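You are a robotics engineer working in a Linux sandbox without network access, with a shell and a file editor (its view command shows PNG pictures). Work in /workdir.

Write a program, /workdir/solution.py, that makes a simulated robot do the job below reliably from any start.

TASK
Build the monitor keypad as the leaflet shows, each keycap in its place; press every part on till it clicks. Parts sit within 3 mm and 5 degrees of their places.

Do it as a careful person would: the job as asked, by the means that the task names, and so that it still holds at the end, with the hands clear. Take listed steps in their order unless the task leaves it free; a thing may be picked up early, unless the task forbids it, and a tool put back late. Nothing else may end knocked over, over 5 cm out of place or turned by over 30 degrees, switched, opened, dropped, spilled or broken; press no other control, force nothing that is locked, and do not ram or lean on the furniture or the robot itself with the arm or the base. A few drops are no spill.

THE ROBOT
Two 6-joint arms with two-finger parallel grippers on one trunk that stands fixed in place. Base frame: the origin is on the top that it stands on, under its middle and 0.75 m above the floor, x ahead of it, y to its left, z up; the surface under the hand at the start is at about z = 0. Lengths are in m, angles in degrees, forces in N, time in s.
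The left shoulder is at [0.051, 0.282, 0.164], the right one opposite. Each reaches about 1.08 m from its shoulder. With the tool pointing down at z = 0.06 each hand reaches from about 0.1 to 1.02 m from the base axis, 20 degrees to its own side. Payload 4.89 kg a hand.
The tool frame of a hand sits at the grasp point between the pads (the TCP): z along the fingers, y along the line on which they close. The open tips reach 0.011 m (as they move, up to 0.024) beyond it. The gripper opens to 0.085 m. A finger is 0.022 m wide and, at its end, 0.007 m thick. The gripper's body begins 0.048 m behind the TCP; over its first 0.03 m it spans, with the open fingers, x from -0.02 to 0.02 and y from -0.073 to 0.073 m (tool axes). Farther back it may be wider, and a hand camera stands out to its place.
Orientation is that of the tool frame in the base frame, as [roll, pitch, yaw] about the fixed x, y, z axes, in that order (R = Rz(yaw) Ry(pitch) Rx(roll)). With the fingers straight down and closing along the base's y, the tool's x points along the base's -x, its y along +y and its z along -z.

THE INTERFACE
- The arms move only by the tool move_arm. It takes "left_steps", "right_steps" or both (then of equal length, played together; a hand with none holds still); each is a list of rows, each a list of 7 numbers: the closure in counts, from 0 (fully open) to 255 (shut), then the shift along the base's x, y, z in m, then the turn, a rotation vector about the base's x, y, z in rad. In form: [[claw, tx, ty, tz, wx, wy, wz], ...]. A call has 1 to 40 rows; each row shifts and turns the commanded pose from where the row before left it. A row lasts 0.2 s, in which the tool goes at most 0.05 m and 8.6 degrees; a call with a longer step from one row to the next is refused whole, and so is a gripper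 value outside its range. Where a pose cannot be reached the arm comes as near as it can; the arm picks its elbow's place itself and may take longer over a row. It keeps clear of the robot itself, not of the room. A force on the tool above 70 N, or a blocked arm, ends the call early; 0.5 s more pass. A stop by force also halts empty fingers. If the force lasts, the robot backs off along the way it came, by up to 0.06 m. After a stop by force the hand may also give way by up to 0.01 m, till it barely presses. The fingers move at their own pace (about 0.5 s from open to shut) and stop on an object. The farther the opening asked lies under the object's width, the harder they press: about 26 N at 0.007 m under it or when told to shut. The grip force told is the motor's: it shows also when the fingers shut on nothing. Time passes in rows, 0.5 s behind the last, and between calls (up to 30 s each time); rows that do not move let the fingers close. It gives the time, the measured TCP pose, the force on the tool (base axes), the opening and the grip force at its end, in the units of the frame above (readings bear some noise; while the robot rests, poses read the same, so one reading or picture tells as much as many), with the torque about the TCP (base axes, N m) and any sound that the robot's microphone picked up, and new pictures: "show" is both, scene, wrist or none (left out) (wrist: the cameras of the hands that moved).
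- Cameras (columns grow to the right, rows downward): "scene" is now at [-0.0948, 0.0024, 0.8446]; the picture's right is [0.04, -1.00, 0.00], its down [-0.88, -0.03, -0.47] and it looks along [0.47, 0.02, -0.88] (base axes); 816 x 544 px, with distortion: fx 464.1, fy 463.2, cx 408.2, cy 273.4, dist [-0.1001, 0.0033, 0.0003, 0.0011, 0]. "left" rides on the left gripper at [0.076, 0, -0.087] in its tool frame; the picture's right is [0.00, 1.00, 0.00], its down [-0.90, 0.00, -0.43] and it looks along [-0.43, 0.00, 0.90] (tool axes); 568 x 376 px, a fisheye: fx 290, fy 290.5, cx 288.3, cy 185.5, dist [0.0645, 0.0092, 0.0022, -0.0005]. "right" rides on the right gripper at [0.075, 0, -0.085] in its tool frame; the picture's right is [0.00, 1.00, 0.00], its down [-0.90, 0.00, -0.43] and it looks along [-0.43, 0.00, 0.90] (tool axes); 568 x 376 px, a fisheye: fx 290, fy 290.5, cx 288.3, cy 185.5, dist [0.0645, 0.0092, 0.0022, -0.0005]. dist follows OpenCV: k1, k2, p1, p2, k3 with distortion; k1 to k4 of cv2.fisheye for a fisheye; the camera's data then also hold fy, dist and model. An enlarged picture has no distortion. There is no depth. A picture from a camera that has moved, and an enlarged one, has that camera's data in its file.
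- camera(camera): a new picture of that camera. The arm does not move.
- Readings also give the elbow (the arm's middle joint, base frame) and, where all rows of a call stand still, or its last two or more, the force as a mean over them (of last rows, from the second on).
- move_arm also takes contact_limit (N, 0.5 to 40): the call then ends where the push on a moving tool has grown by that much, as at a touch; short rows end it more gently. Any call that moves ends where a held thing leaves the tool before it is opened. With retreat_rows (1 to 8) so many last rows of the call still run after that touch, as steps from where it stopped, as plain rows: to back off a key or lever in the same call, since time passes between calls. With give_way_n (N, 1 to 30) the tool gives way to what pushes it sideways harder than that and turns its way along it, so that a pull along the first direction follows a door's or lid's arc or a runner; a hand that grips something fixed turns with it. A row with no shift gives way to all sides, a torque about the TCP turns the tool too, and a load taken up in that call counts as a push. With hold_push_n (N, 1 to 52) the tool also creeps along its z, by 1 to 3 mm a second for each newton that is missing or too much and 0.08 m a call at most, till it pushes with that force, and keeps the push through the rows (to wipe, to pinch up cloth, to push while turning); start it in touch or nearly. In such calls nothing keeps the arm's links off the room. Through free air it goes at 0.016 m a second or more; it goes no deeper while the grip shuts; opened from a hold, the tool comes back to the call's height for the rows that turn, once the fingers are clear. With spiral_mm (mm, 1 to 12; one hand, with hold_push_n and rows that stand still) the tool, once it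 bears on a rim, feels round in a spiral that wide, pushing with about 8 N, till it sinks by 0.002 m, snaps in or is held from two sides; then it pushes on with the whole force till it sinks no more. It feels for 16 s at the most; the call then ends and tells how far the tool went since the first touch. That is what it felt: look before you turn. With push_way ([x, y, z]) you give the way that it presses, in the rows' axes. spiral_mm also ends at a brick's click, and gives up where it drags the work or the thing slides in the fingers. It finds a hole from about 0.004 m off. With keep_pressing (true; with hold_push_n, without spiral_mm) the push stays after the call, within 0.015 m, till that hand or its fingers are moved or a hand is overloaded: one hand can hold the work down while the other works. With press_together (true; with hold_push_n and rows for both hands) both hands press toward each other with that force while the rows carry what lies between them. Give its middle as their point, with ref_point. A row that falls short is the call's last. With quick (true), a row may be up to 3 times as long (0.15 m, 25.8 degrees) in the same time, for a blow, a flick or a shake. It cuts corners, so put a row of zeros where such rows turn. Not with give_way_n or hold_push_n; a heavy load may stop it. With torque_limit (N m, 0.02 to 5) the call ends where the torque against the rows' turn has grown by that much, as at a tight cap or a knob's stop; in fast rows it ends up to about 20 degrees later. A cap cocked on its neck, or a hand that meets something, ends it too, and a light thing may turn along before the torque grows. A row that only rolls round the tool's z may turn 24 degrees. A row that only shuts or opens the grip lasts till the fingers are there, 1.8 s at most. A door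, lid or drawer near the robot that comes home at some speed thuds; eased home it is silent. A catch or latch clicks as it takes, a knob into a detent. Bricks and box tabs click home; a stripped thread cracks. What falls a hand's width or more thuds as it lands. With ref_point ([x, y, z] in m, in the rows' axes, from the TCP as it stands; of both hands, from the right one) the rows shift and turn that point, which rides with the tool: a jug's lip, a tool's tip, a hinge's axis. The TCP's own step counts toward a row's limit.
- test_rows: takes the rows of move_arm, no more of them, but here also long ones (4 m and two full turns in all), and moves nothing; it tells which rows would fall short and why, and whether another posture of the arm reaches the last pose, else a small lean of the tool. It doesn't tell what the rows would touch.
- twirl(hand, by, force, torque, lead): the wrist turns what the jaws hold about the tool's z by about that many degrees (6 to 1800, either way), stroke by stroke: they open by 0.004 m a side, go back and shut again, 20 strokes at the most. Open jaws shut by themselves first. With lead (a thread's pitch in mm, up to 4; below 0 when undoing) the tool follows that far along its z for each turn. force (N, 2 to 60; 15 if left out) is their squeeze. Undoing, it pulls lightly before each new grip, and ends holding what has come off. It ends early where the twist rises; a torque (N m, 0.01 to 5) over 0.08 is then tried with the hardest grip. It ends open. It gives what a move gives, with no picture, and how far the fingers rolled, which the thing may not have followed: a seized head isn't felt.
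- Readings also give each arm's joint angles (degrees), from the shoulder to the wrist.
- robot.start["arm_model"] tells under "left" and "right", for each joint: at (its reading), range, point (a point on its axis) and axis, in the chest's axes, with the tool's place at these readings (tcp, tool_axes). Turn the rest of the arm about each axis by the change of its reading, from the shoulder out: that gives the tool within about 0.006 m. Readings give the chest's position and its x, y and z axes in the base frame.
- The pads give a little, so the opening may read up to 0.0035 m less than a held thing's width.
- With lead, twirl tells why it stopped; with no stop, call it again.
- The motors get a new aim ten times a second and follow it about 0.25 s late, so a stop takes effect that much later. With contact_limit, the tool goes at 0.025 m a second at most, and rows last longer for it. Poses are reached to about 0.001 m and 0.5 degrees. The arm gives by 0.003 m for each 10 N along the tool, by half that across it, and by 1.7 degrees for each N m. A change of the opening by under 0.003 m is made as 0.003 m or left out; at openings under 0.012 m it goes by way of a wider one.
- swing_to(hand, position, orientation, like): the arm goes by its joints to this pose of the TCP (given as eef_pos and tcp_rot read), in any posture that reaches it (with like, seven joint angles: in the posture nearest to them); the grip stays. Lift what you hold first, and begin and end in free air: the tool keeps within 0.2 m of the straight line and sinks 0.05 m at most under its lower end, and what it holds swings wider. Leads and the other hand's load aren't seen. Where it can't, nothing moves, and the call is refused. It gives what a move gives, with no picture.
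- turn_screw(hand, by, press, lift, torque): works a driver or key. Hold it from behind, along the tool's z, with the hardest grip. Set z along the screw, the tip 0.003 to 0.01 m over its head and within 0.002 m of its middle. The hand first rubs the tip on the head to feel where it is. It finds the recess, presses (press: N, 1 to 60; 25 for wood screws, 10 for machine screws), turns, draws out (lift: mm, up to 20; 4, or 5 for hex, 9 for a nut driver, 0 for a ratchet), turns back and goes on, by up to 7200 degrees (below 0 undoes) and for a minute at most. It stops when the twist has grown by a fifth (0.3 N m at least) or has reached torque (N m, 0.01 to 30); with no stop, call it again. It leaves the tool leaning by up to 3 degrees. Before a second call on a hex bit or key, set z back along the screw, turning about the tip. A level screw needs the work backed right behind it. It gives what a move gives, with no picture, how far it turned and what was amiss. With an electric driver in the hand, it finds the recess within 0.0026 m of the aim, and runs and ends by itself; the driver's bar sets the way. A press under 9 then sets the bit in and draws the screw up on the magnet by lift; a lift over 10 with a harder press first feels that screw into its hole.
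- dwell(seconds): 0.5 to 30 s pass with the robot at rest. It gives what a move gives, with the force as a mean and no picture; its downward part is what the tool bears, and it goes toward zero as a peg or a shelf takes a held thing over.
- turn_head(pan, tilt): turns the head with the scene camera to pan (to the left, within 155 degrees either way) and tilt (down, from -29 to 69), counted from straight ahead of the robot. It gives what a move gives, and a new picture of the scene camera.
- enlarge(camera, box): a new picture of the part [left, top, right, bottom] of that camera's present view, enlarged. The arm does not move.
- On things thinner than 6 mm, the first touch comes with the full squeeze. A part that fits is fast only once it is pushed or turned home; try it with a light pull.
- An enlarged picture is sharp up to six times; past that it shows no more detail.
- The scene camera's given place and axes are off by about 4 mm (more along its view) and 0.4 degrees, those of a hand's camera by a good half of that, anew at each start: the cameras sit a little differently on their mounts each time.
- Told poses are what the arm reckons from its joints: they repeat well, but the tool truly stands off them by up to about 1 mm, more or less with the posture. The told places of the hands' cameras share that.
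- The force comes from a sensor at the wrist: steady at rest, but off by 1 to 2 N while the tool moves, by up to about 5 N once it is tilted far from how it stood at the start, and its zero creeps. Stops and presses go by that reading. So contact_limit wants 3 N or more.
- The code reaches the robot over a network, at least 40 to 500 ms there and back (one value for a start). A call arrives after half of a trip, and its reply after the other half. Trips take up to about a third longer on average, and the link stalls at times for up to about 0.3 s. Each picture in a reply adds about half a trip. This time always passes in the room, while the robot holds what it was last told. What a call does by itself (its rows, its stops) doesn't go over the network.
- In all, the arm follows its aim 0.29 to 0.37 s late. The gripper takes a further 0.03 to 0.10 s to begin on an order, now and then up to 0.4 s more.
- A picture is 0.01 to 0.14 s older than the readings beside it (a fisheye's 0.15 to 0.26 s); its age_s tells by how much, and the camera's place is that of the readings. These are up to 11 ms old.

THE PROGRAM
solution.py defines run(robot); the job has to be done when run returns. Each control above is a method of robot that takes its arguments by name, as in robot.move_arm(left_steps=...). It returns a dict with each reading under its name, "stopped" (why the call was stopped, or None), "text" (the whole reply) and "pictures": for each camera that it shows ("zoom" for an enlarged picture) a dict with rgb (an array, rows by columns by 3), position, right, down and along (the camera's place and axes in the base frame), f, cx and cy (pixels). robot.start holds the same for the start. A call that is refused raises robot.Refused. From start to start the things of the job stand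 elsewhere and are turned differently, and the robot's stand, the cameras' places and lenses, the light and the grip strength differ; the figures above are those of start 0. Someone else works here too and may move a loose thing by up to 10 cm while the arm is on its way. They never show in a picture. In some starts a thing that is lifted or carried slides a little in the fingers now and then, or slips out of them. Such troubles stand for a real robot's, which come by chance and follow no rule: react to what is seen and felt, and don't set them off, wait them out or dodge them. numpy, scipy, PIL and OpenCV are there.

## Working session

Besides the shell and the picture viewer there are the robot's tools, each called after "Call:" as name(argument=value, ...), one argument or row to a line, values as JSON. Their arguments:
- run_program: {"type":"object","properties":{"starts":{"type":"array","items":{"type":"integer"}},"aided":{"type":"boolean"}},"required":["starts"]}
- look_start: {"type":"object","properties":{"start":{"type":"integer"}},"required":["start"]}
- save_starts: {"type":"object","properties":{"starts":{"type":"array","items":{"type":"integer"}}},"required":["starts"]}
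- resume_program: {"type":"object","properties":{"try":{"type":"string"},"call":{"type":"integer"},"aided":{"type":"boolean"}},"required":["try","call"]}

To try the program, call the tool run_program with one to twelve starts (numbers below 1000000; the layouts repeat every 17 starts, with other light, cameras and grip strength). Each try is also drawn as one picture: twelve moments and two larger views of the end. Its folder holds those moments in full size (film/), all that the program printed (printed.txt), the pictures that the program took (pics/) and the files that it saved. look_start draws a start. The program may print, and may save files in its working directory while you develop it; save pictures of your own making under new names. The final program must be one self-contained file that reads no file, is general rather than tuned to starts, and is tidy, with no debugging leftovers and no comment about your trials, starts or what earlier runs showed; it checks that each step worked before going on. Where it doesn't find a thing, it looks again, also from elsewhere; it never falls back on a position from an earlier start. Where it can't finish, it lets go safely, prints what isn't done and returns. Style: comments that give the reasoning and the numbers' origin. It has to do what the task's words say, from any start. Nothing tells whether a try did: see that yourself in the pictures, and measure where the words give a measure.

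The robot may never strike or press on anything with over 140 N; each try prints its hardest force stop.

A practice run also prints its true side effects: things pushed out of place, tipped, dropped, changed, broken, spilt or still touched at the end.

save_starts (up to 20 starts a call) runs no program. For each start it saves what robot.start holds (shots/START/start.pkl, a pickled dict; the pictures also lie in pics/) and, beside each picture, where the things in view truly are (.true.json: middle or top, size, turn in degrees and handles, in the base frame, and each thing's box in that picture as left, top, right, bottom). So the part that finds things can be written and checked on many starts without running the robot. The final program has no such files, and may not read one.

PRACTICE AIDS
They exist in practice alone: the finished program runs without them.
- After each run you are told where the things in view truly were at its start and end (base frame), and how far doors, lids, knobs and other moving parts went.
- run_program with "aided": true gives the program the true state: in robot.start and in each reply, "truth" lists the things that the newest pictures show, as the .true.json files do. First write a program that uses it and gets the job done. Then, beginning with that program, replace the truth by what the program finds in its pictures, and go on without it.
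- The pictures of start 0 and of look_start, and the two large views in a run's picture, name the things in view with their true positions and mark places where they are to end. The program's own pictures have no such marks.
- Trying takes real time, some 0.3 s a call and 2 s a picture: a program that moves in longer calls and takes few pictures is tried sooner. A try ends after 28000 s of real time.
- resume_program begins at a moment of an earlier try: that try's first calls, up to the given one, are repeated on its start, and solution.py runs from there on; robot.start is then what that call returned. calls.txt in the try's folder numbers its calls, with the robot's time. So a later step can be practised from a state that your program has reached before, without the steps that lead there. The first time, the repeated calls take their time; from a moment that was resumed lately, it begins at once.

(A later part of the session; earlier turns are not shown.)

View /tmp/a.png

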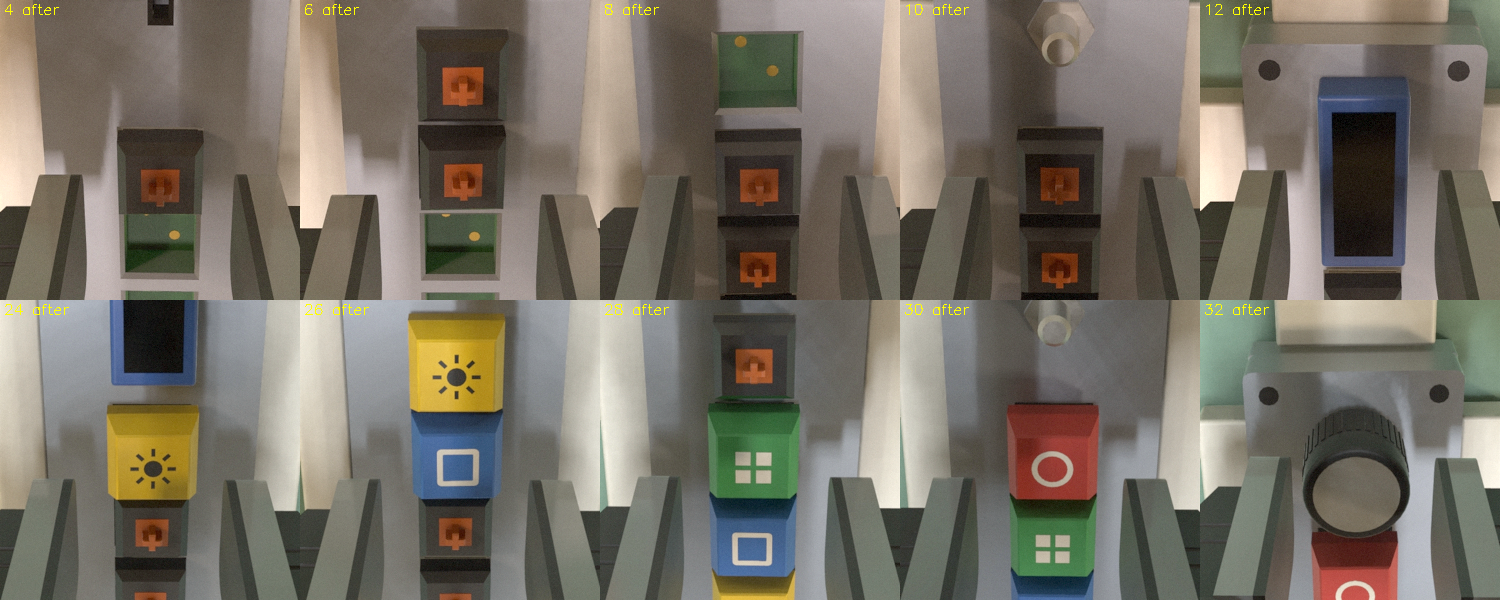

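```bash
cd /workdir && ls . src dev tools runs && wc -l src/*.py dev/*.py && cat src/00_head.py src/10_geom.py src/20_shapes.py src/25_kit.py
```

```text
.:
dev
pics
runs
shots
solution.py
src
start0
tools

dev:
base.py
col.py
dims.py
dims2.py
dims3.py
e1.py
e2.py
e3.py
e4.py
e5.py
e6.py
e7.py
e8.py
e9.py
mounts.pkl
showlog.py
t1.py
t2.py
t3.py
tfind.py
vis.py
x0.py

runs:
002_start0
003_start13
003_start4
003_start6
003_start8
004_start0
005_start0
006_start0
007_start10
007_start13
007_start29
007_start4
007_start6
007_start8
008_start0
009_start0
009_start2
010_start17
010_start2
011_start2
012_start19
012_start2

src:
00_head.py
10_geom.py
20_shapes.py
25_kit.py
30_view.py
35_paint.py
36_find.py
40_arm.py

tools:
grid.py
    9 src/00_head.py
   67 src/10_geom.py
   97 src/20_shapes.py
   31 src/25_kit.py
  111 src/30_view.py
   14 src/35_paint.py
  128 src/36_find.py
  110 src/40_arm.py
   42 dev/base.py
   35 dev/col.py
   28 dev/dims.py
   55 dev/dims2.py
   62 dev/dims3.py
   25 dev/e1.py
   51 dev/e2.py
   16 dev/e3.py
   33 dev/e4.py
  105 dev/e5.py
   74 dev/e6.py
  110 dev/e7.py
   22 dev/e8.py
  102 dev/e9.py
   16 dev/showlog.py
   19 dev/t1.py
    8 dev/t2.py
   15 dev/t3.py
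   26 dev/tfind.py
   27 dev/vis.py
   54 dev/x0.py
 1492 total
import itertools

import cv2
import numpy as np
from scipy import ndimage
from scipy.optimize import least_squares
from scipy.spatial import ConvexHull
from scipy.spatial.transform import Rotation


# ---------------------------------------------------------------- poses (4 x 4, mm and degrees)

X, Y, Z = np.eye(3)


def pose(rot=None, at=(0, 0, 0)):
    out = np.eye(4)
    out[:3, :3] = np.eye(3) if rot is None else rot
    out[:3, 3] = at
    return out


def turn(axis, degrees):
    return Rotation.from_rotvec(unit(axis) * np.radians(degrees)).as_matrix()


def unit(v):
    v = np.asarray(v, float)
    return v / (np.linalg.norm(v, axis=-1, keepdims=True) + 1e-12)


def inverse(t):
    return pose(t[:3, :3].T, -t[:3, :3].T @ t[:3, 3])


def apply(t, points):
    return np.asarray(points, float) @ t[:3, :3].T + t[:3, 3]


def shifted(t, by):
    return pose(t[:3, :3], t[:3, 3] + by)


def twist(d):
    """The pose for a shift d[:3] and a rotation vector d[3:] in degrees."""
    return pose(Rotation.from_rotvec(d[3:], degrees=True).as_matrix(), d[:3])


def rotvec(rot):
    return Rotation.from_matrix(rot).as_rotvec(degrees=True)


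def angle(a, b):
    return np.degrees(np.arccos(np.clip(unit(a) @ unit(b), -1, 1)))


def swing(a, b):
    """The smallest rotation that takes direction a to direction b."""
    axis = np.cross(a, b)
    if np.linalg.norm(axis) < 1e-9:
        axis = np.cross(a, X if abs(unit(a)[0]) < 0.9 else Y)
    return turn(axis, angle(a, b))


def heading(v):
    return np.degrees(np.arctan2(v[1], v[0]))


def wrap(degrees, period=360.0):
    return (degrees + period / 2) % period - period / 2


def pointing_down(yaw):
    """Fingers straight down; at yaw 0 they close along y with the camera toward the robot."""
    return turn(Z, yaw) @ np.diag([-1.0, 1.0, -1.0])


# ---------------------------------------------------------------- shapes


def rectangle(w, d=None, at=(0, 0)):
    return np.array([[1, 1], [-1, 1], [-1, -1], [1, -1]]) * [w / 2, (d or w) / 2] + at


def circle(diameter, at=(0, 0), sides=24):
    a = np.arange(sides) * 2 * np.pi / sides
    return np.c_[np.cos(a), np.sin(a)] * diameter / 2 + at


class Solid:
    """A convex body through outlines at rising heights; a single outline makes a flat mark."""

    def __init__(self, colour, *rings, underside=False):
        self.colour, self.flat = colour, len(rings) == 1
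        n = len(rings[0][1])
        self.corners = np.vstack([np.c_[outline, np.full(n, z)] for z, outline in rings])
        self.levels = rings[0][0], rings[-1][0]
        ring = np.arange(n)
        if self.flat:
            self.faces = [ring[::-1] if underside else ring]
        else:
            self.faces = [ring[::-1], ring + n * (len(rings) - 1)]
            self.faces += [np.array([i, (i + 1) % n, (i + 1) % n + n, i + n]) + n * k
                           for k in range(len(rings) - 1) for i in range(n)]
        self.normals = unit([np.cross(self.corners[f], self.corners[np.roll(f, -1)]).sum(0)
                             for f in self.faces])
        self.offsets = np.array([m @ self.corners[f[0]] for m, f in zip(self.normals, self.faces)])

    def edge_samples(self, pitch):
        """Rows of: point, direction, both adjoining normals, and 1 on a rounded side, whose
        edges show only as its outline."""
        sides = {}
        for normal, face in zip(self.normals, self.faces):
            for i, j in zip(face, np.roll(face, -1)):
                sides.setdefault((min(i, j), max(i, j)), []).append(normal)
        rows = []
        for (i, j), normals in sides.items():
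            a, b = self.corners[i], self.corners[j]
            rounded = not self.flat and len(self.faces[0]) > 8 and a[2] != b[2]
            count = max(1, int(np.linalg.norm(b - a) / pitch))
            for s in (np.arange(count) + 1) / (count + 1):
                rows.append([*(a + s * (b - a)), *unit(b - a), *normals[0], *normals[-1], rounded])
        return np.array(rows, float)

    def hides(self, points, eye):
        """Which of the points lie behind this body, seen from the eye."""
        height = points @ self.normals.T - self.offsets + 0.05
        rate = (eye - points) @ self.normals.T
        with np.errstate(divide="ignore", invalid="ignore"):
            crossing = -height / rate
        enter = np.where(rate < 0, crossing, 0).max(1)
        leave = np.where(rate >= 0, crossing, 1).min(1)
        return np.maximum(enter, 0) < leave

    def distance(self, points):
        """Distance from the body: exact in front of a face, too small beyond an edge."""
        return (points @ self.normals.T - self.offsets).max(-1)


class Shape:
    """Solids stacked along z, with the origin in the middle of the underside."""

    def __init__(self, solids, symmetry=1, pitch=1.0):
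        self.solids, self.symmetry = solids, symmetry
        self.bodies = [s for s in solids if not s.flat]
        self.corners = np.vstack([s.corners for s in self.bodies or solids])
        self.middle = (self.corners.min(0) + self.corners.max(0)) / 2
        self.radius = np.linalg.norm(self.corners - self.middle, axis=1).max()
        self.edges = np.vstack([s.edge_samples(pitch) for s in solids])
        self.colours = sorted({s.colour for s in solids})

    def visible_edges(self, eye):
        points, to_eye = self.edges[:, :3], eye - self.edges[:, :3]
        first = (self.edges[:, 6:9] * to_eye).sum(1) > 0
        second = (self.edges[:, 9:12] * to_eye).sum(1) > 0
        seen = np.where(self.edges[:, 12] > 0, first ^ second, first | second)
        seen[seen] = ~self.hides(points[seen], eye)
        return self.edges[seen, :3], self.edges[seen, 3:6]

    def hides(self, points, eye):
        hidden = np.zeros(len(points), bool)
        for body in self.bodies:
            hidden |= body.hides(points, eye)
        return hidden

    def distance(self, points):
        return np.min([body.distance(points) for body in self.bodies], axis=0)


def box(colour, size, at=(0, 0, 0)):
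    outline = rectangle(size[0], size[1], at[:2])
    return Solid(colour, (at[2], outline), (at[2] + size[2], outline))


# ---------------------------------------------------------------- the kit, measured with the hand cameras


def mark(colour, z, outline, underside=False):
    return Solid(colour, (z, outline), underside=underside)


def keycap(colour, *symbol):
    shell = Solid(colour, (0, rectangle(18)), (3.7, rectangle(18)), (9.6, rectangle(14.2)))
    socket = mark("dim " + colour, -0.02, rectangle(5.9), underside=True)
    return Shape([shell, socket] + [mark(ink, 9.7, outline) for ink, outline in symbol], symmetry=4)


SHAPES = {
    "switch": Shape([Solid("white", (0, rectangle(13)), (0.5, rectangle(14)), (5.5, rectangle(14))),
                     Solid("black", (5.5, rectangle(15.6)), (9.6, rectangle(15.6)), (12.1, rectangle(12.4))),
                     mark("orange", 12.2, rectangle(7)),
                     box("orange", (4, 1.25, 3.7), (0, 0, 12.3)),
                     box("orange", (1.25, 4, 3.7), (0, 0, 12.3))], symmetry=4),
    "display": Shape([box("gold", (9.7, 2.3, 5.5)), box("navy", (35.6, 15.6, 8.6), (0, 0, 5.7)),
                      mark("black", 14.6, rectangle(30, 11))], symmetry=2),
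    "knob": Shape([Solid("black", (0, circle(20.1)), (11, circle(20.1)), (15.3, circle(19.4))),
                   mark("silver", 15.7, circle(16.2))], symmetry=24),
    "yellow": keycap("yellow", ("black", circle(3.5, sides=12))),
    "blue": keycap("blue", ("white", rectangle(8.2)), ("blue", rectangle(5.8))),
    "green": keycap("green", *[("white", rectangle(3, at=(x, y))) for x in (-2, 2) for y in (-2, 2)]),
    "red": keycap("red", ("white", circle(8.2, sides=16)), ("red", circle(5.8, sides=16))),
}
CAPS = ("yellow", "blue", "green", "red")
```

```bash
cd /workdir && cat src/30_view.py src/35_paint.py src/36_find.py src/40_arm.py
```

```text
# ---------------------------------------------------------------- pictures and fitting


def camera_pose(picture):
    axes = np.array([picture["right"], picture["down"], picture["along"]], float).T
    return pose(Rotation.from_matrix(axes).as_matrix(), 1000 * np.asarray(picture["position"]))


class View:
    """An enlarged picture, which is a pinhole camera's. `mount` corrects the camera's told pose."""

    def __init__(self, picture, mount=None, told=None):
        self.rgb = np.asarray(picture["rgb"], np.float32)
        self.told = camera_pose(picture) if told is None else told
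        self.f, self.centre = picture["f"], np.array([picture["cx"], picture["cy"]])
        self.size = np.array(self.rgb.shape[1::-1])
        # The root evens out the grain and lifts the faint edges between dark faces.
        self.tones = cv2.GaussianBlur(np.sqrt(self.rgb + 4), (0, 0), 1.0)
        self.set_mount(np.eye(4) if mount is None else mount)

    def set_mount(self, mount):
        self.pose = self.told @ mount
        self.eye = self.pose[:3, 3]

    def project(self, points):
        local = (np.asarray(points, float) - self.eye) @ self.pose[:3, :3]
        return self.f * local[..., :2] / local[..., 2:] + self.centre

    def on_level(self, pixel, z):
        ray = self.pose[:3, :3] @ np.r_[(pixel - self.centre) / self.f, 1]
        return self.eye + ray * (z - self.eye[2]) / ray[2]

    def scale(self, point):
        """Pixels to the millimetre at that point."""
        return self.f / ((point - self.eye) @ self.pose[:3, 2])

    def inside(self, pixels, margin=0):
        return ((pixels > margin) & (pixels < self.size - 1 - margin)).all(-1)


def match_edges(view, shape, place, reach, hiding=()):
    """Pairs the shape's visible edge points with the nearest edges of the picture, up to
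    `reach` mm away. Gives the points, the lines' normals and places, and the weights."""
    points, ways = shape.visible_edges(apply(inverse(place), view.eye))
    world = apply(place, points)
    scale = view.scale(apply(place, shape.middle))
    span = max(3.0, reach * scale)
    pixels = view.project(world)
    along = view.project(world + 0.1 * ways @ place[:3, :3].T) - pixels
    keep = view.inside(pixels, span + 2) & (np.linalg.norm(along, axis=1) > 0.025 * scale)
    for other, other_place in hiding:
        back = inverse(other_place)
        keep &= ~other.hides(apply(back, world), apply(back, view.eye))
    points, pixels, along = points[keep], pixels[keep], unit(along[keep])
    normals = along[:, ::-1] * [1, -1]
    if not len(points):
        return points, normals, np.zeros(0), np.zeros(0)
    step = max(0.5, span / 16)
    offsets = np.arange(-np.ceil(span / step) - 2, np.ceil(span / step) + 3) * step
    lines = pixels[:, None] + offsets[:, None] * normals[:, None]
    profile = sum(cv2.remap(view.tones, np.float32(lines + side * scale * along[:, None]), None,
                            cv2.INTER_LINEAR, borderMode=cv2.BORDER_REPLICATE)
                  for side in (-0.3, -0.15, 0, 0.15, 0.3)) / 5
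    slope = np.linalg.norm(profile[:, 2:] - profile[:, :-2], axis=2) / (2 * step)
    left, mid, right = slope[:, :-2], slope[:, 1:-1], slope[:, 2:]
    floor = 0.03 + np.percentile(slope, 35) * 2
    # Strength counts only up to a point, so that a faint edge nearby beats a bold one far off.
    merit = mid ** 2 / (mid ** 2 + floor ** 2) * (mid >= left) * (mid > right)
    best = (merit * mid ** 0.25 * np.exp(-(offsets[2:-2] / span) ** 2)).argmax(1)
    at = np.arange(len(points)), best
    peak = (left[at] - right[at]) / (2 * np.minimum(left[at] - 2 * mid[at] + right[at], -1e-6))
    found = offsets[2:-2][best] + np.clip(peak, -1, 1) * step
    return points, normals, (pixels * normals).sum(1) + found, merit[at] ** 2


def fit_edges(views, shape, place, reaches=(1.6, 1.0, 0.6, 0.35, 0.35), prior=None, hiding=()):
    """Moves the shape till its edges lie on those of the pictures. `prior` is the expected pose
    with its spread along and about the shape's own axes. Gives the pose and the share of the
    edges that the pictures bear out."""
    centre = pose(at=shape.middle)
    expected, spread = prior or (place, [30] * 6)
    stiffness = 1 / np.asarray(spread, float)
    support = 0.0
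    for reach in reaches:
        matches = [(view, *match_edges(view, shape, place, reach, hiding)) for view in views]
        if sum(len(m[1]) for m in matches) < 12:
            return place, 0.0
        for _ in range(3):
            rows, errors, weights, limits = [], [], [], []
            for view, points, normals, lines, weight in matches:
                to_camera = inverse(view.pose) @ place
                local = apply(to_camera, points)
                flat = (normals * local[:, :2]).sum(1) / local[:, 2]
                pull = np.c_[normals, -flat] @ to_camera[:3, :3]
                rows.append(np.c_[pull, np.radians(np.cross(points - shape.middle, pull))])
                errors.append(((lines - normals @ view.centre) / view.f - flat) * local[:, 2])
                weights.append(weight)
                limits.append(np.maximum(reach / 4, 0.6 * local[:, 2] / view.f))
            rows, errors, limits = np.vstack(rows), np.hstack(errors), np.hstack(limits)
            weights = np.hstack(weights) / (1 + (errors / limits) ** 2) ** 2
            support = np.mean(weights > 0.15)
            # Neighbouring samples share their errors: each counts as good to four times the limit.
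            weights = weights / (4 * limits) ** 2
            off = inverse(place @ centre) @ expected @ centre
            off = np.r_[off[:3, 3], rotvec(off[:3, :3])]
            step = np.linalg.solve((rows.T * weights) @ rows + np.diag(stiffness ** 2),
                                   (rows.T * weights) @ errors + stiffness ** 2 * off)
            place = place @ centre @ twist(step) @ inverse(centre)
    return place, support


def paint(view, shape, place, corner, zoom, size):
    """The shape as the view would show it, as numbers of its colours (from 1; 0 is the ground).
    The drawing begins at pixel `corner` of the view and has `zoom` pixels to each of its own."""
    eye = apply(inverse(place), view.eye)
    labels = np.zeros((size, size), np.uint8)
    # The solids are stacked, so the order of their heights is also their order in depth.
    for solid in sorted(shape.solids, key=lambda s: -max(s.levels[0] - eye[2], eye[2] - s.levels[1])):
        if solid.flat and solid.normals[0] @ eye < solid.offsets[0]:
            continue
        outline = np.int32(16 * zoom * (view.project(apply(place, solid.corners)) - corner))
        cv2.fillConvexPoly(labels, cv2.convexHull(outline), 1 + shape.colours.index(solid.colour), shift=4)
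    return labels


# Colours as log brightness, log red/green and log blue/green, less those of the green board in the
# same picture, which takes out the light and the camera's cast. Each has a mean and a spread.
PART_COLOURS = {
    "black": ((-1.2, 0.24, 0.04), (0.33, 0.09, 0.10)),
    "white": ((0.1, 0.26, 0.0), (0.38, 0.07, 0.11)),
    "silver": ((0.05, 0.29, 0.05), (0.35, 0.05, 0.07)),
    "orange": ((-0.65, 0.93, -0.38), (0.38, 0.16, 0.22)),
    "gold": ((-0.5, 0.5, -0.6), (0.45, 0.12, 0.25)),
    "navy": ((-0.7, -0.07, 0.5), (0.35, 0.08, 0.14)),
    "yellow": ((-0.45, 0.46, -1.05), (0.38, 0.08, 0.28)),
    "blue": ((-0.6, -0.2, 0.57), (0.35, 0.10, 0.13)),
    "green": ((-0.8, -0.4, -0.46), (0.35, 0.11, 0.13)),
    "red": ((-0.7, 1.17, -0.05), (0.35, 0.18, 0.12)),
}
PART_COLOURS.update({"dim " + c: (np.subtract(PART_COLOURS[c][0], (0.5, 0, 0)), (0.5, 0.2, 0.3)) for c in CAPS})
# With the share that each takes of the surroundings.
GROUND_COLOURS = [
    (0.5, (-0.1, 0.01, 0.0), (0.3, 0.04, 0.06)),      # board
    (0.3, (-0.05, 0.26, 0.09), (0.3, 0.04, 0.06)),    # table, case and its nest
    (0.03, (-0.2, 0.52, 0.13), (0.4, 0.06, 0.06)),    # pink holders
    (0.05, (-0.8, 0.45, 0.0), (0.25, 0.05, 0.06)),    # the robot's brown pad
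]
SURE = 3.0  # no single pixel counts for more than this log ratio
# Tilts about a side's edge at which the parts come to rest or lean; the fit finds the rest.
TILTS = (0, 25, 55, 86, 110, 138, 180)


def log_colour(rgb):
    logs = np.log(rgb + 6)
    return np.stack([logs.mean(-1), logs[..., 0] - logs[..., 1], logs[..., 2] - logs[..., 1]], -1)


def board_colour(rgb):
    """The green board's colour in this picture, or None if too little of it shows."""
    colours = log_colour(cv2.resize(rgb, None, fx=0.125, fy=0.125, interpolation=cv2.INTER_AREA))
    green = (colours[..., 1] < -0.05) & (colours[..., 1] > -0.4) & (np.abs(colours[..., 2] + 0.2) < 0.18)
    return np.median(colours[green], axis=0) if green.mean() > 0.1 else None


def density(colours, mean, spread):
    """A bell with long tails, for glare and coloured shadows."""
    far = (((colours - np.float32(mean)) / np.float32(spread)) ** 2).sum(-1)
    return (1 + far / 8) ** -5.5 / (15 * np.prod(spread))


def evidence(rgb, board, names):
    """For each named colour, how much likelier every pixel is that colour than the surroundings."""
    colours = log_colour(rgb) - np.float32(board)
    ground = 0.02 + sum(share * density(colours, *colour) for share, *colour in GROUND_COLOURS)
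    return [np.float32(np.clip(np.log(density(colours, *PART_COLOURS[n]) / ground), -SURE, SURE))
            for n in names]


def attitudes(shape, step):
    """Rotations that cover the ways in which a part can lie."""
    axes = (X, Y) if shape.symmetry == 2 else (X,)
    for axis, tilt in itertools.product(axes, TILTS):
        level = tilt % 180 == 0
        if not level or axis is X:
            for yaw in np.arange(0, 360 / shape.symmetry if level else 360, step):
                yield turn(Z, yaw) @ turn(axis, tilt)


class Patch:
    """The surroundings of a point in a view, with the evidence for one shape's colours."""

    def __init__(self, view, shape, near, radius, fineness):
        self.view, self.shape, self.near, self.fineness = view, shape, near, fineness
        self.zoom = fineness / view.scale(near)
        self.inner = 2 * int(1.15 * shape.radius * fineness) + 1
        self.margin = int(radius * fineness)
        self.size = self.inner + 2 * self.margin
        self.corner = view.project(near) - self.size // 2 / self.zoom
        warp = np.c_[np.eye(2), -self.corner] * self.zoom
        soft = cv2.GaussianBlur(view.rgb, (0, 0), max(0.6, 0.4 / self.zoom))
        rgb = cv2.warpAffine(soft, warp, (self.size,) * 2, borderValue=(0, 0, 0))
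        shown = cv2.warpAffine(np.ones(soft.shape[:2], np.float32), warp, (self.size,) * 2) > 0.99
        self.maps = [m * shown for m in evidence(rgb, view.board, shape.colours)]

    def guesses(self, level, step):
        """For each attitude, the place on that level where its colours fit best; the best first."""
        found = []
        for rot in attitudes(self.shape, step):
            place = pose(rot, self.near - rot @ self.shape.middle)
            place[2, 3] += level - apply(place, self.shape.corners)[:, 2].min()
            middle = apply(place, self.shape.middle)
            corner = self.view.project(middle) - self.inner // 2 / self.zoom
            labels = paint(self.view, self.shape, place, corner, self.zoom, self.inner)
            total = sum(cv2.matchTemplate(m, np.float32(labels == i + 1), cv2.TM_CCORR)
                        for i, m in enumerate(self.maps))
            _, score, _, at = cv2.minMaxLoc(total)
            pixel = self.corner + (np.array(at) + self.inner // 2) / self.zoom
            found.append((score, shifted(place, self.view.on_level(pixel, middle[2]) - middle)))
        return [place for _, place in sorted(found, key=lambda f: -f[0])]

    def agreement(self, place):
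        """The evidence within the shape's outline, as a share of what an upright part could give."""
        labels = paint(self.view, self.shape, place, self.corner, self.zoom, self.size)
        total = sum(m[labels == i + 1].sum() for i, m in enumerate(self.maps))
        footprint = np.prod(np.ptp(self.shape.corners, axis=0)[:2])
        return total / (SURE * footprint * self.fineness ** 2)


def difference(shape, a, b):
    """The angle between two poses of a shape, given its symmetry."""
    return min(np.linalg.norm(rotvec(a[:3, :3].T @ b[:3, :3] @ turn(Z, 360 * k / shape.symmetry)))
               for k in range(shape.symmetry))


def recognise(view, shape, near, radius, level, tries=8, fineness=2.0, step=12, depth=6.0):
    """The pose in which the shape best explains the picture near a point, with its agreement in
    colour and in edges. Several unlike guesses are refined, as outlines alone can mislead."""
    patch = Patch(view, shape, near, radius, fineness)
    tried, best = [], None
    for guess in patch.guesses(level, step):
        if any(difference(shape, guess, other) < 22 for other in tried):
            continue
        tried.append(guess)
        place, edges = fit_edges([view], shape, guess, (2.0, 1.5, 1.0, 0.7, 0.5, 0.5),
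                                 prior=(guess, [depth] * 3 + [15] * 3))
        result = patch.agreement(place), edges, place
        if best is None or result[0] + result[1] > best[0] + best[1]:
            best = result
        if len(tried) == tries:
            break
    return best



# ---------------------------------------------------------------- the arms

TIP = 24.0          # the fingertips lie this far beyond the TCP at openings up to 35 mm
FULL_OPENING = 85.2
SHUT = 255


def split(rot, centre):
    """An orientation as its yaw, within half a turn of `centre`, and its lean from straight down."""
    lean = swing(-Z, rot[:, 2])
    return centre + wrap(heading(-(lean.T @ rot)[:, 0]) - centre), rotvec(lean)


def tcp(place):
    return apply(place, -TIP * Z)


class Hand:
    """One arm. Its poses are those of the point between the fingertips."""

    def __init__(self, robot, side):
        self.robot, self.side, self.now = robot, side, robot.start
        self.sign = 1 if side == "left" else -1
        self.shoulder = np.array([51.0, 282.0 * self.sign, 164.0])
        self.lens = robot.start["pictures"][side]
        self.camera = inverse(self.pose) @ camera_pose(self.lens)
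        self.mount, self.claw = np.eye(4), 0

    @property
    def pose(self):
        rot = Rotation.from_euler("xyz", self.now[self.side + "_tcp_rot"], degrees=True).as_matrix()
        return pose(rot, 1000 * np.array(self.now[self.side + "_eef_pos"]) + TIP * rot[:, 2])

    @property
    def width(self):
        return 1000 * self.now[self.side + "_grip_width"]

    @property
    def force(self):
        return np.array(self.now[self.side + "_wrist_force"])

    def easy_yaw(self, point):
        """The yaw at which the last joint is in the middle of its range, at that point."""
        return heading(point - self.shoulder)

    def rows(self, targets, stride=45.0, start=None):
        """Rows along straight lines through the targets. The yaw never goes the way round that
        would run the last joint into its stop."""
        here = self.pose if start is None else start
        rows = []
        for target in targets:
            shift = tcp(target) - tcp(here)
            target = shifted(target, np.round(shift) - shift)
            ends = [np.r_[t[:3, 3], np.hstack(split(t[:3, :3], self.easy_yaw(t[:3, 3])))] for t in (here, target)]
            way = ends[1] - ends[0]
            count = int(1 + max(np.linalg.norm(way[:3]) / stride, np.linalg.norm(way[3:]) / 8))
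            for share in np.arange(1, count + 1) / count:
                at = ends[0] + share * way
                there = pose(twist(np.r_[0, 0, 0, at[4:]])[:3, :3] @ pointing_down(at[3]), at[:3])
                shift = tcp(there) - tcp(here)
                rows.append([self.claw, *shift / 1000, *np.radians(rotvec(there[:3, :3] @ here[:3, :3].T))])
                here = there
        return rows

    def play(self, rows, **options):
        for first in range(0, len(rows), 40):
            steps = [[float(v) for v in row] for row in rows[first:first + 40]]
            self.now = self.robot.move_arm(**{self.side + "_steps": steps}, **options)
            if self.now["stopped"]:
                break
        return self.now

    def still(self, count):
        return [[self.claw, 0, 0, 0, 0, 0, 0]] * count

    def go(self, *targets, stride=45.0, settle=1, **options):
        return self.play(self.rows(targets, stride) + self.still(settle), **options)

    def step(self, shift, rotation=(0, 0, 0), settle=2):
        return self.play([[self.claw, *np.divide(shift, 1000), *np.radians(rotation)]] + self.still(settle))

    def home_in(self, target, point, heights):
        """Comes down over the target through the given heights. The motors' aim moves on a grid of
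        1 mm, so a lean of a degree or so about the TCP does the rest for that point of the hand."""
        lever = target[:3, :3] @ (point + TIP * Z)
        for count, height in enumerate(heights):
            wanted = tcp(target) + height * Z - tcp(self.pose)
            shift = np.round(wanted)
            if count and np.abs(wanted[:2]).max() < 0.75:
                shift[:2] = 0
            rot = swing(lever, lever + (wanted - shift) * [1, 1, 0]) @ target[:3, :3]
            self.step(shift, rotvec(rot @ self.pose[:3, :3].T))

    def set_opening(self, width):
        self.claw = round(SHUT * (1 - width / FULL_OPENING))
        return self.play(self.still(1))

    def look(self, point, span):
        """An enlarged picture that shows about `span` mm around the point."""
        x, y, z = apply(inverse(self.pose @ self.camera), point)
        off_axis = np.arctan2(np.hypot(x, y), z)
        bent = off_axis * (1 + sum(k * off_axis ** (2 * i + 2) for i, k in enumerate(self.lens["dist"])))
        pixel = self.lens["f"] * bent * unit([x, y]) + [self.lens["cx"], self.lens["cy"]]
        size = np.array(self.lens["rgb"].shape[1::-1])
        half = self.lens["f"] * np.arctan2(span / 2, np.linalg.norm([x, y, z])) * size / size[0]
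        pixel = np.clip(pixel, half, size - half)
        reply = self.robot.enlarge(camera=self.side, box=[int(v) for v in (*(pixel - half), *(pixel + half))])
        return View(reply["pictures"]["zoom"], self.mount, self.pose @ self.camera)
```

```bash
cd /workdir && cat dev/x0.py dev/e9.py
```

```text
import pickle
np.set_printoptions(precision=2, suppress=True, linewidth=200)
WELLS=[-22+19.1*k for k in range(4)]
SCREWS=[mark('dark',0.1,circle(4.0,(x,y),16)) for x in(-75,75) for y in(-17,17)]
HOLES=[mark('dark',0,rectangle(16.1,at=(x,0))) for x in WELLS]+[mark('dark',0,rectangle(12,4.4,(-56,0)))]
def rect_align(v,T,S):
    k=2; xs,ys=np.meshgrid(np.arange(-92,92,1/k),np.arange(-34,34,1/k))
    uv=v.project(apply(T,np.stack([xs,ys,0*xs],-1))).astype(np.float32)
    im=cv2.remap(v.tones.mean(2),uv,None,cv2.INTER_LINEAR,borderMode=cv2.BORDER_REPLICATE)
    im=im-cv2.GaussianBlur(im,(0,0),8*k)
    t=np.ones((44*k,160*k),np.float32)
    for s in S: cv2.fillConvexPoly(t,np.int32((s.corners[:,:2]+[80,22])*k*16),0,8,4)
    t=t-cv2.GaussianBlur(t,(0,0),8*k)
    r=cv2.matchTemplate(im,t,cv2.TM_CCOEFF_NORMED); _,m,_,l=cv2.minMaxLoc(r)
    return T@pose(at=(l[0]/k-12,l[1]/k-12,0)),m
def calibrate(views,T):
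    sh=Shape(SCREWS); fits=[]
    for v in views:
        T1,m=max((rect_align(v,shifted(T,dz*Z),SCREWS+HOLES) for dz in range(-10,9,2)),key=lambda a:a[1])
        T1,s=fit_edges([v],sh,T1,prior=(T1,[5,5,5,.5,.5,2])); fits.append(T1)
    M=[match_edges(v,sh,t,.5) for v,t in zip(views,fits)]
    def f(x):
        out=[]
        for v,(pts,n,l,w) in zip(views,M):
            v.set_mount(twist(x[:6])); e=((v.project(apply(T@twist(x[6:]),pts))*n).sum(1)-l)/v.scale(T[:3,3])*w**.5; out.append(e)
        return np.hstack(out+[x[8:11]*[30,100,100],x[:6]*[.1,.1,.1,1.2,1.2,1.2]])
    r=least_squares(f,np.zeros(12),loss='soft_l1',f_scale=.15); x=r.x; f(x)
    return twist(x[:6]),T@twist(x[6:]),x,np.abs(r.fun).mean()
def st(h,tag=''):
    l=h.now
    ex={k:v for k,v in l.items() if not k.startswith(('left','right','chest','head')) and k not in('text','pictures','truth','time_s','arm_model') and v is not None}
    print(tag,'t=%.1f'%l['time_s'],h.pose[:3,3],'F',h.force,'w %.1f'%h.width,ex)
def kind(n): return 'switch' if 'switch' in n else 'display' if 'display' in n else 'knob' if 'knob' in n else n.split()[0]
LOG=[]
def keep(tag,v,items=()):
    LOG.append((tag,dict(rgb=cv2.imencode('.jpg',v.rgb.astype(np.uint8),[cv2.IMWRITE_JPEG_QUALITY,98,cv2.IMWRITE_JPEG_SAMPLING_FACTOR,cv2.IMWRITE_JPEG_SAMPLING_FACTOR_444])[1],told=v.told,pose=v.pose,f=v.f,c=v.centre),items))
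GRIP={'switch':6.0,'display':6.5,'knob':3}
def setup(robot):
    H={s:Hand(robot,s) for s in('left','right')}
    L=[t for t in robot.start['truth'] if 'leaflet' in t['name']][0]['centre']; cs=[round((L[0]-0.268-0.028)/0.05)*0.05+0.028,round((L[1]+0.005)/0.05)*0.05-0.005]
    cs=([t['centre'] for t in robot.start['truth'] if 'case' in t['name']]+[cs])[0]
    T0=pose(turn(Z,-90),(cs[0]*1000,cs[1]*1000,25))
    for h in H.values():
        p=h.pose; p[2,3]=336; h.go(p,pose(pointing_down(0),(450,360*h.sign,336)))
    return H,T0
def calib(h,T0):
    views=[]; h.claw=165
    h.go(pose(pointing_down(0),(350,250*h.sign,176)))
    for yaw,off in((90,(0,20)),(0,(20,0)),(-90,(0,-20))):
        h.go(pose(pointing_down(h.sign*yaw),T0[:3,3]+[off[0],h.sign*off[1],51]),settle=2)
        views.append(h.look(T0[:3,3],230))
    h.mount,T,x,res=calibrate(views,T0); print(h.side,x,res); h.board=board_colour(views[1].rgb)
    for v in views: keep('case',v,[('case',T)])
    return T
SC=Shape(SCREWS)
def locate(h,k,c,radius=12):
    sh=SHAPES[k]; up=h.pose; up[2,3]=max(up[2,3],61)
    h.go(up,pose(pointing_down(0),(c[0]-10,c[1],61)),settle=2)
    v=h.look(c,70); v.board=h.board
    a,e,P=recognise(v,sh,c,radius,7)
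    if a<0.3: return None
    P=pose(turn(Z,heading(P[:3,0])),v.on_level(v.project(apply(P,sh.middle)),7+sh.middle[2])-sh.middle)
    P,e=fit_edges([v],sh,P,prior=(P,[5,5,.2,.1,.1,5])); return P
def inhand(h,k,rel):
    sh=SHAPES[k]; P=h.pose@rel; v=h.look(apply(P,sh.middle),48); best=None; hp=v.told@inverse(h.camera)
    for roll in (0,-8,8):
      for dz in (0,-1.5,1.5):
        Q=hp@pose(at=(0,0,dz))@pose(at=rel[:3,3])@pose(turn(X,roll))@pose(rel[:3,:3])
        r=fit_edges([v],sh,Q,(1.6,1,.6,.5),prior=(Q,[2,2,1.5,5,5,5]))
        if best is None or r[1]>best[1]: best=r
    P2,e=best; keep('hand',v,[(k,P2)])
    r=inverse(hp)@P2; print('   in hand',rel[:3,3],r[:3,3],'%.2f'%e,'rot(tool)',rotvec(r[:3,:3]@rel[:3,:3].T),'w %.1f'%h.width)
    return r
def grab(h,k,P,height,opening,side=0,off=0,again=0,ask=0):
    yaw=wrap(heading(P[:3,0]),180 if k=='display' else 90) if k!='knob' else 0
    R=pointing_down(yaw); G=pose(R,np.r_[P[:2,3],7+height]+off*R[:,0]+side*R[:,1])
    h.claw=round(255*(1-opening/85.2))
    h.go(shifted(G,20*Z),settle=2); h.go(shifted(G,6*Z),stride=5,contact_limit=3); h.home_in(G,np.zeros(3),(4,2,0))
    z=h.pose[2,3]; f=h.force[2]
    err=(inverse(h.pose)@P)[:3,3]
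    if ask: h.set_opening(ask)
    h.set_opening(0); w=[h.width]
    if h.width>10:
      for i in range(again):
        h.set_opening(h.width+3.5); w.append(h.width); h.set_opening(0); w.append(h.width)
    print(k,'h',height,'open',opening,'ask',ask,'-> z %.1f f %.1f'%(z,f),'y err %.2f'%err[1],'w',np.round(w,1))
    rel=inverse(h.pose)@P; rel[1,3]=0; G=h.pose
    h.go(shifted(G,30*Z),stride=20,settle=2)
    return rel,G
def tell(h,c):
    r=h.robot.camera(camera=h.side)
    for t in r['truth']:
        if np.hypot(*(1000*np.array(t['centre'][:2])-c[:2]))<6 and 'case' not in t['name'] and 'board' not in t['name']: print('   truth',t['name'],t['centre'],t['tilt'],t['foot_top_z'])
def press(h,ref,limit,stop=True,floor=-99):
    out=[]; f0=h.force
    for i in range(30):
        h.step([0,0,-1],settle=3); f=h.force-f0
        out.append('%.1f:%.1f(%.0f,%.0f)%s'%(h.pose[2,3]-ref,f[2],f[0],f[1],' '+h.now['heard'].upper() if h.now.get('heard') else ''))
        if f[2]>limit or (stop and h.now.get('heard')) or h.pose[2,3]-ref<floor: break
    print('   press',' '.join(out)); return bool(h.now.get('heard'))
def unload(h):
    for i in range(4):
        if h.force[2]<2: break
        h.step([0,0,np.ceil(0.3*h.force[2])])
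TOP={'switch':10.5,'display':9.1,'knob':17.6}
def insert(h,k,rel,x,z0,seat,side,miss=(0,0),early=False,over=False):
    R=pointing_down(-90*side)
    def aim(rel,z,R=R): return pose(R,apply(h.case,[x,0,z0])-R@rel[:3,3]+[miss[0],miss[1],z])
    h.go(aim(rel,35),aim(rel,10),settle=2); rel=inhand(h,k,rel)
    v=h.look(apply(h.case,[-75*side,0,0]),70); T,s=fit_edges([v],SC,h.case,(2.5,1.6,1,.6,.4,.4),prior=(h.case,[3,3,.2,.05,.05,.5])); print('   case moved',apply(T,[x,0,0])-apply(h.case,[x,0,0]),'%.2f'%s); h.case=T
    up=R@rel[:3,2]; roll=np.degrees(np.arcsin(up@R[:,1])); R2=turn(R[:,0],-roll)@R
    if abs((R2@rel[:3,2])@R[:,1])>0.01: R2=turn(R[:,0],roll)@R
    G=aim(rel,0,R2); h.go(shifted(G,8*Z)); h.home_in(G,rel[:3,3],(6,4,2)); print('   miss',(h.pose@rel)[:3,3]-apply(h.case,[x,0,z0]),'lean',rotvec(h.pose[:3,:3]@R2.T))
    ref=aim(rel,seat-z0,R2)[2,3]
    snap=press(h,ref,4 if early else 22,floor=-2.5); unload(h)
    h.set_opening(25); h.go(shifted(h.pose,18*Z),settle=2); S=apply(h.case,[x,0,seat]); tell(h,S)
    if over or not snap:
        h.set_opening(0); top=25+TOP.get(k,16.3); h.go(pose(R,np.r_[S[:2],top+5]))
        press(h,top,22,stop=not over,floor=-5); unload(h); h.go(shifted(h.pose,18*Z),settle=2); h.set_opening(25); tell(h,S)
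    keep('after',h.look(S,60))
def run(robot):
  try:
    H,T0=setup(robot)
    def where(k): return [1000*np.array(t['centre']) for t in robot.start['truth'] if kind(t['name'])==k and 'cloth' not in t['name']]
    h=H['left']; h.case=calib(h,T0)
    o=[]; R0=h.pose[:3,:3]
    for i in range(8): h.step([0,0,0],[0.15,0.1,0]); o.append(rotvec(h.pose[:3,:3]@R0.T))
    print('rot steps',np.round(o,1).tolist())
    n=0
    for c in where('switch'):
        P=locate(h,'switch',c)
        if P is None: continue
        rel,G=grab(h,'switch',P,6.5,24,off=0)
        if h.width<10: continue
        insert(h,'switch',rel,WELLS[n],0,-5.5,1 if n<2 else -1,early=n==1); n+=1
    P=locate(h,'display',where('display')[0])
    if P is not None:
        rel,G=grab(h,'display',P,7,24)
        if h.width>10: insert(h,'display',rel,-56,0,-5.5,1)
    h.go(pose(pointing_down(0),(350,250,176)),pose(pointing_down(0),(450,360,336)))
    h=H['right']; h.case=calib(h,T0)
    c=where('yellow')[0]
    for height,opening,ask in((0,22,0),(0,30,0),(1,22,0),(1,30,0),(0,22,17),(1,22,17),(0,23,19)):
        P=locate(h,'yellow',c)
        if P is None: break
        c=P[:3,3]+[0,0,5]
        rel,G=grab(h,'yellow',P,height,opening,ask=ask); inhand(h,'yellow',rel)
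        h.go(shifted(G,3*Z)); h.go(G,stride=1,contact_limit=3); h.set_opening(26)
    for k,x,z0,seat,side in(('yellow',WELLS[0],10.5,6.7,1),('blue',WELLS[1],10.5,6.7,1),('green',WELLS[2],10.5,6.7,-1),('red',WELLS[3],10.5,6.7,-1),('knob',63,12,1.9,-1)):
        if k!='knob' and x>WELLS[n-1]: continue
        P=locate(h,k,c if k=='yellow' else where(k)[0])
        if P is None: continue
        rel,G=grab(h,k,P,3 if k=='knob' else 0.5,24,off=-2*side)
        if h.width>10: insert(h,k,rel,x,z0,seat,side,early=k in('blue','red'))
  finally:
    pickle.dump(LOG,open('log.pkl','wb'))
```

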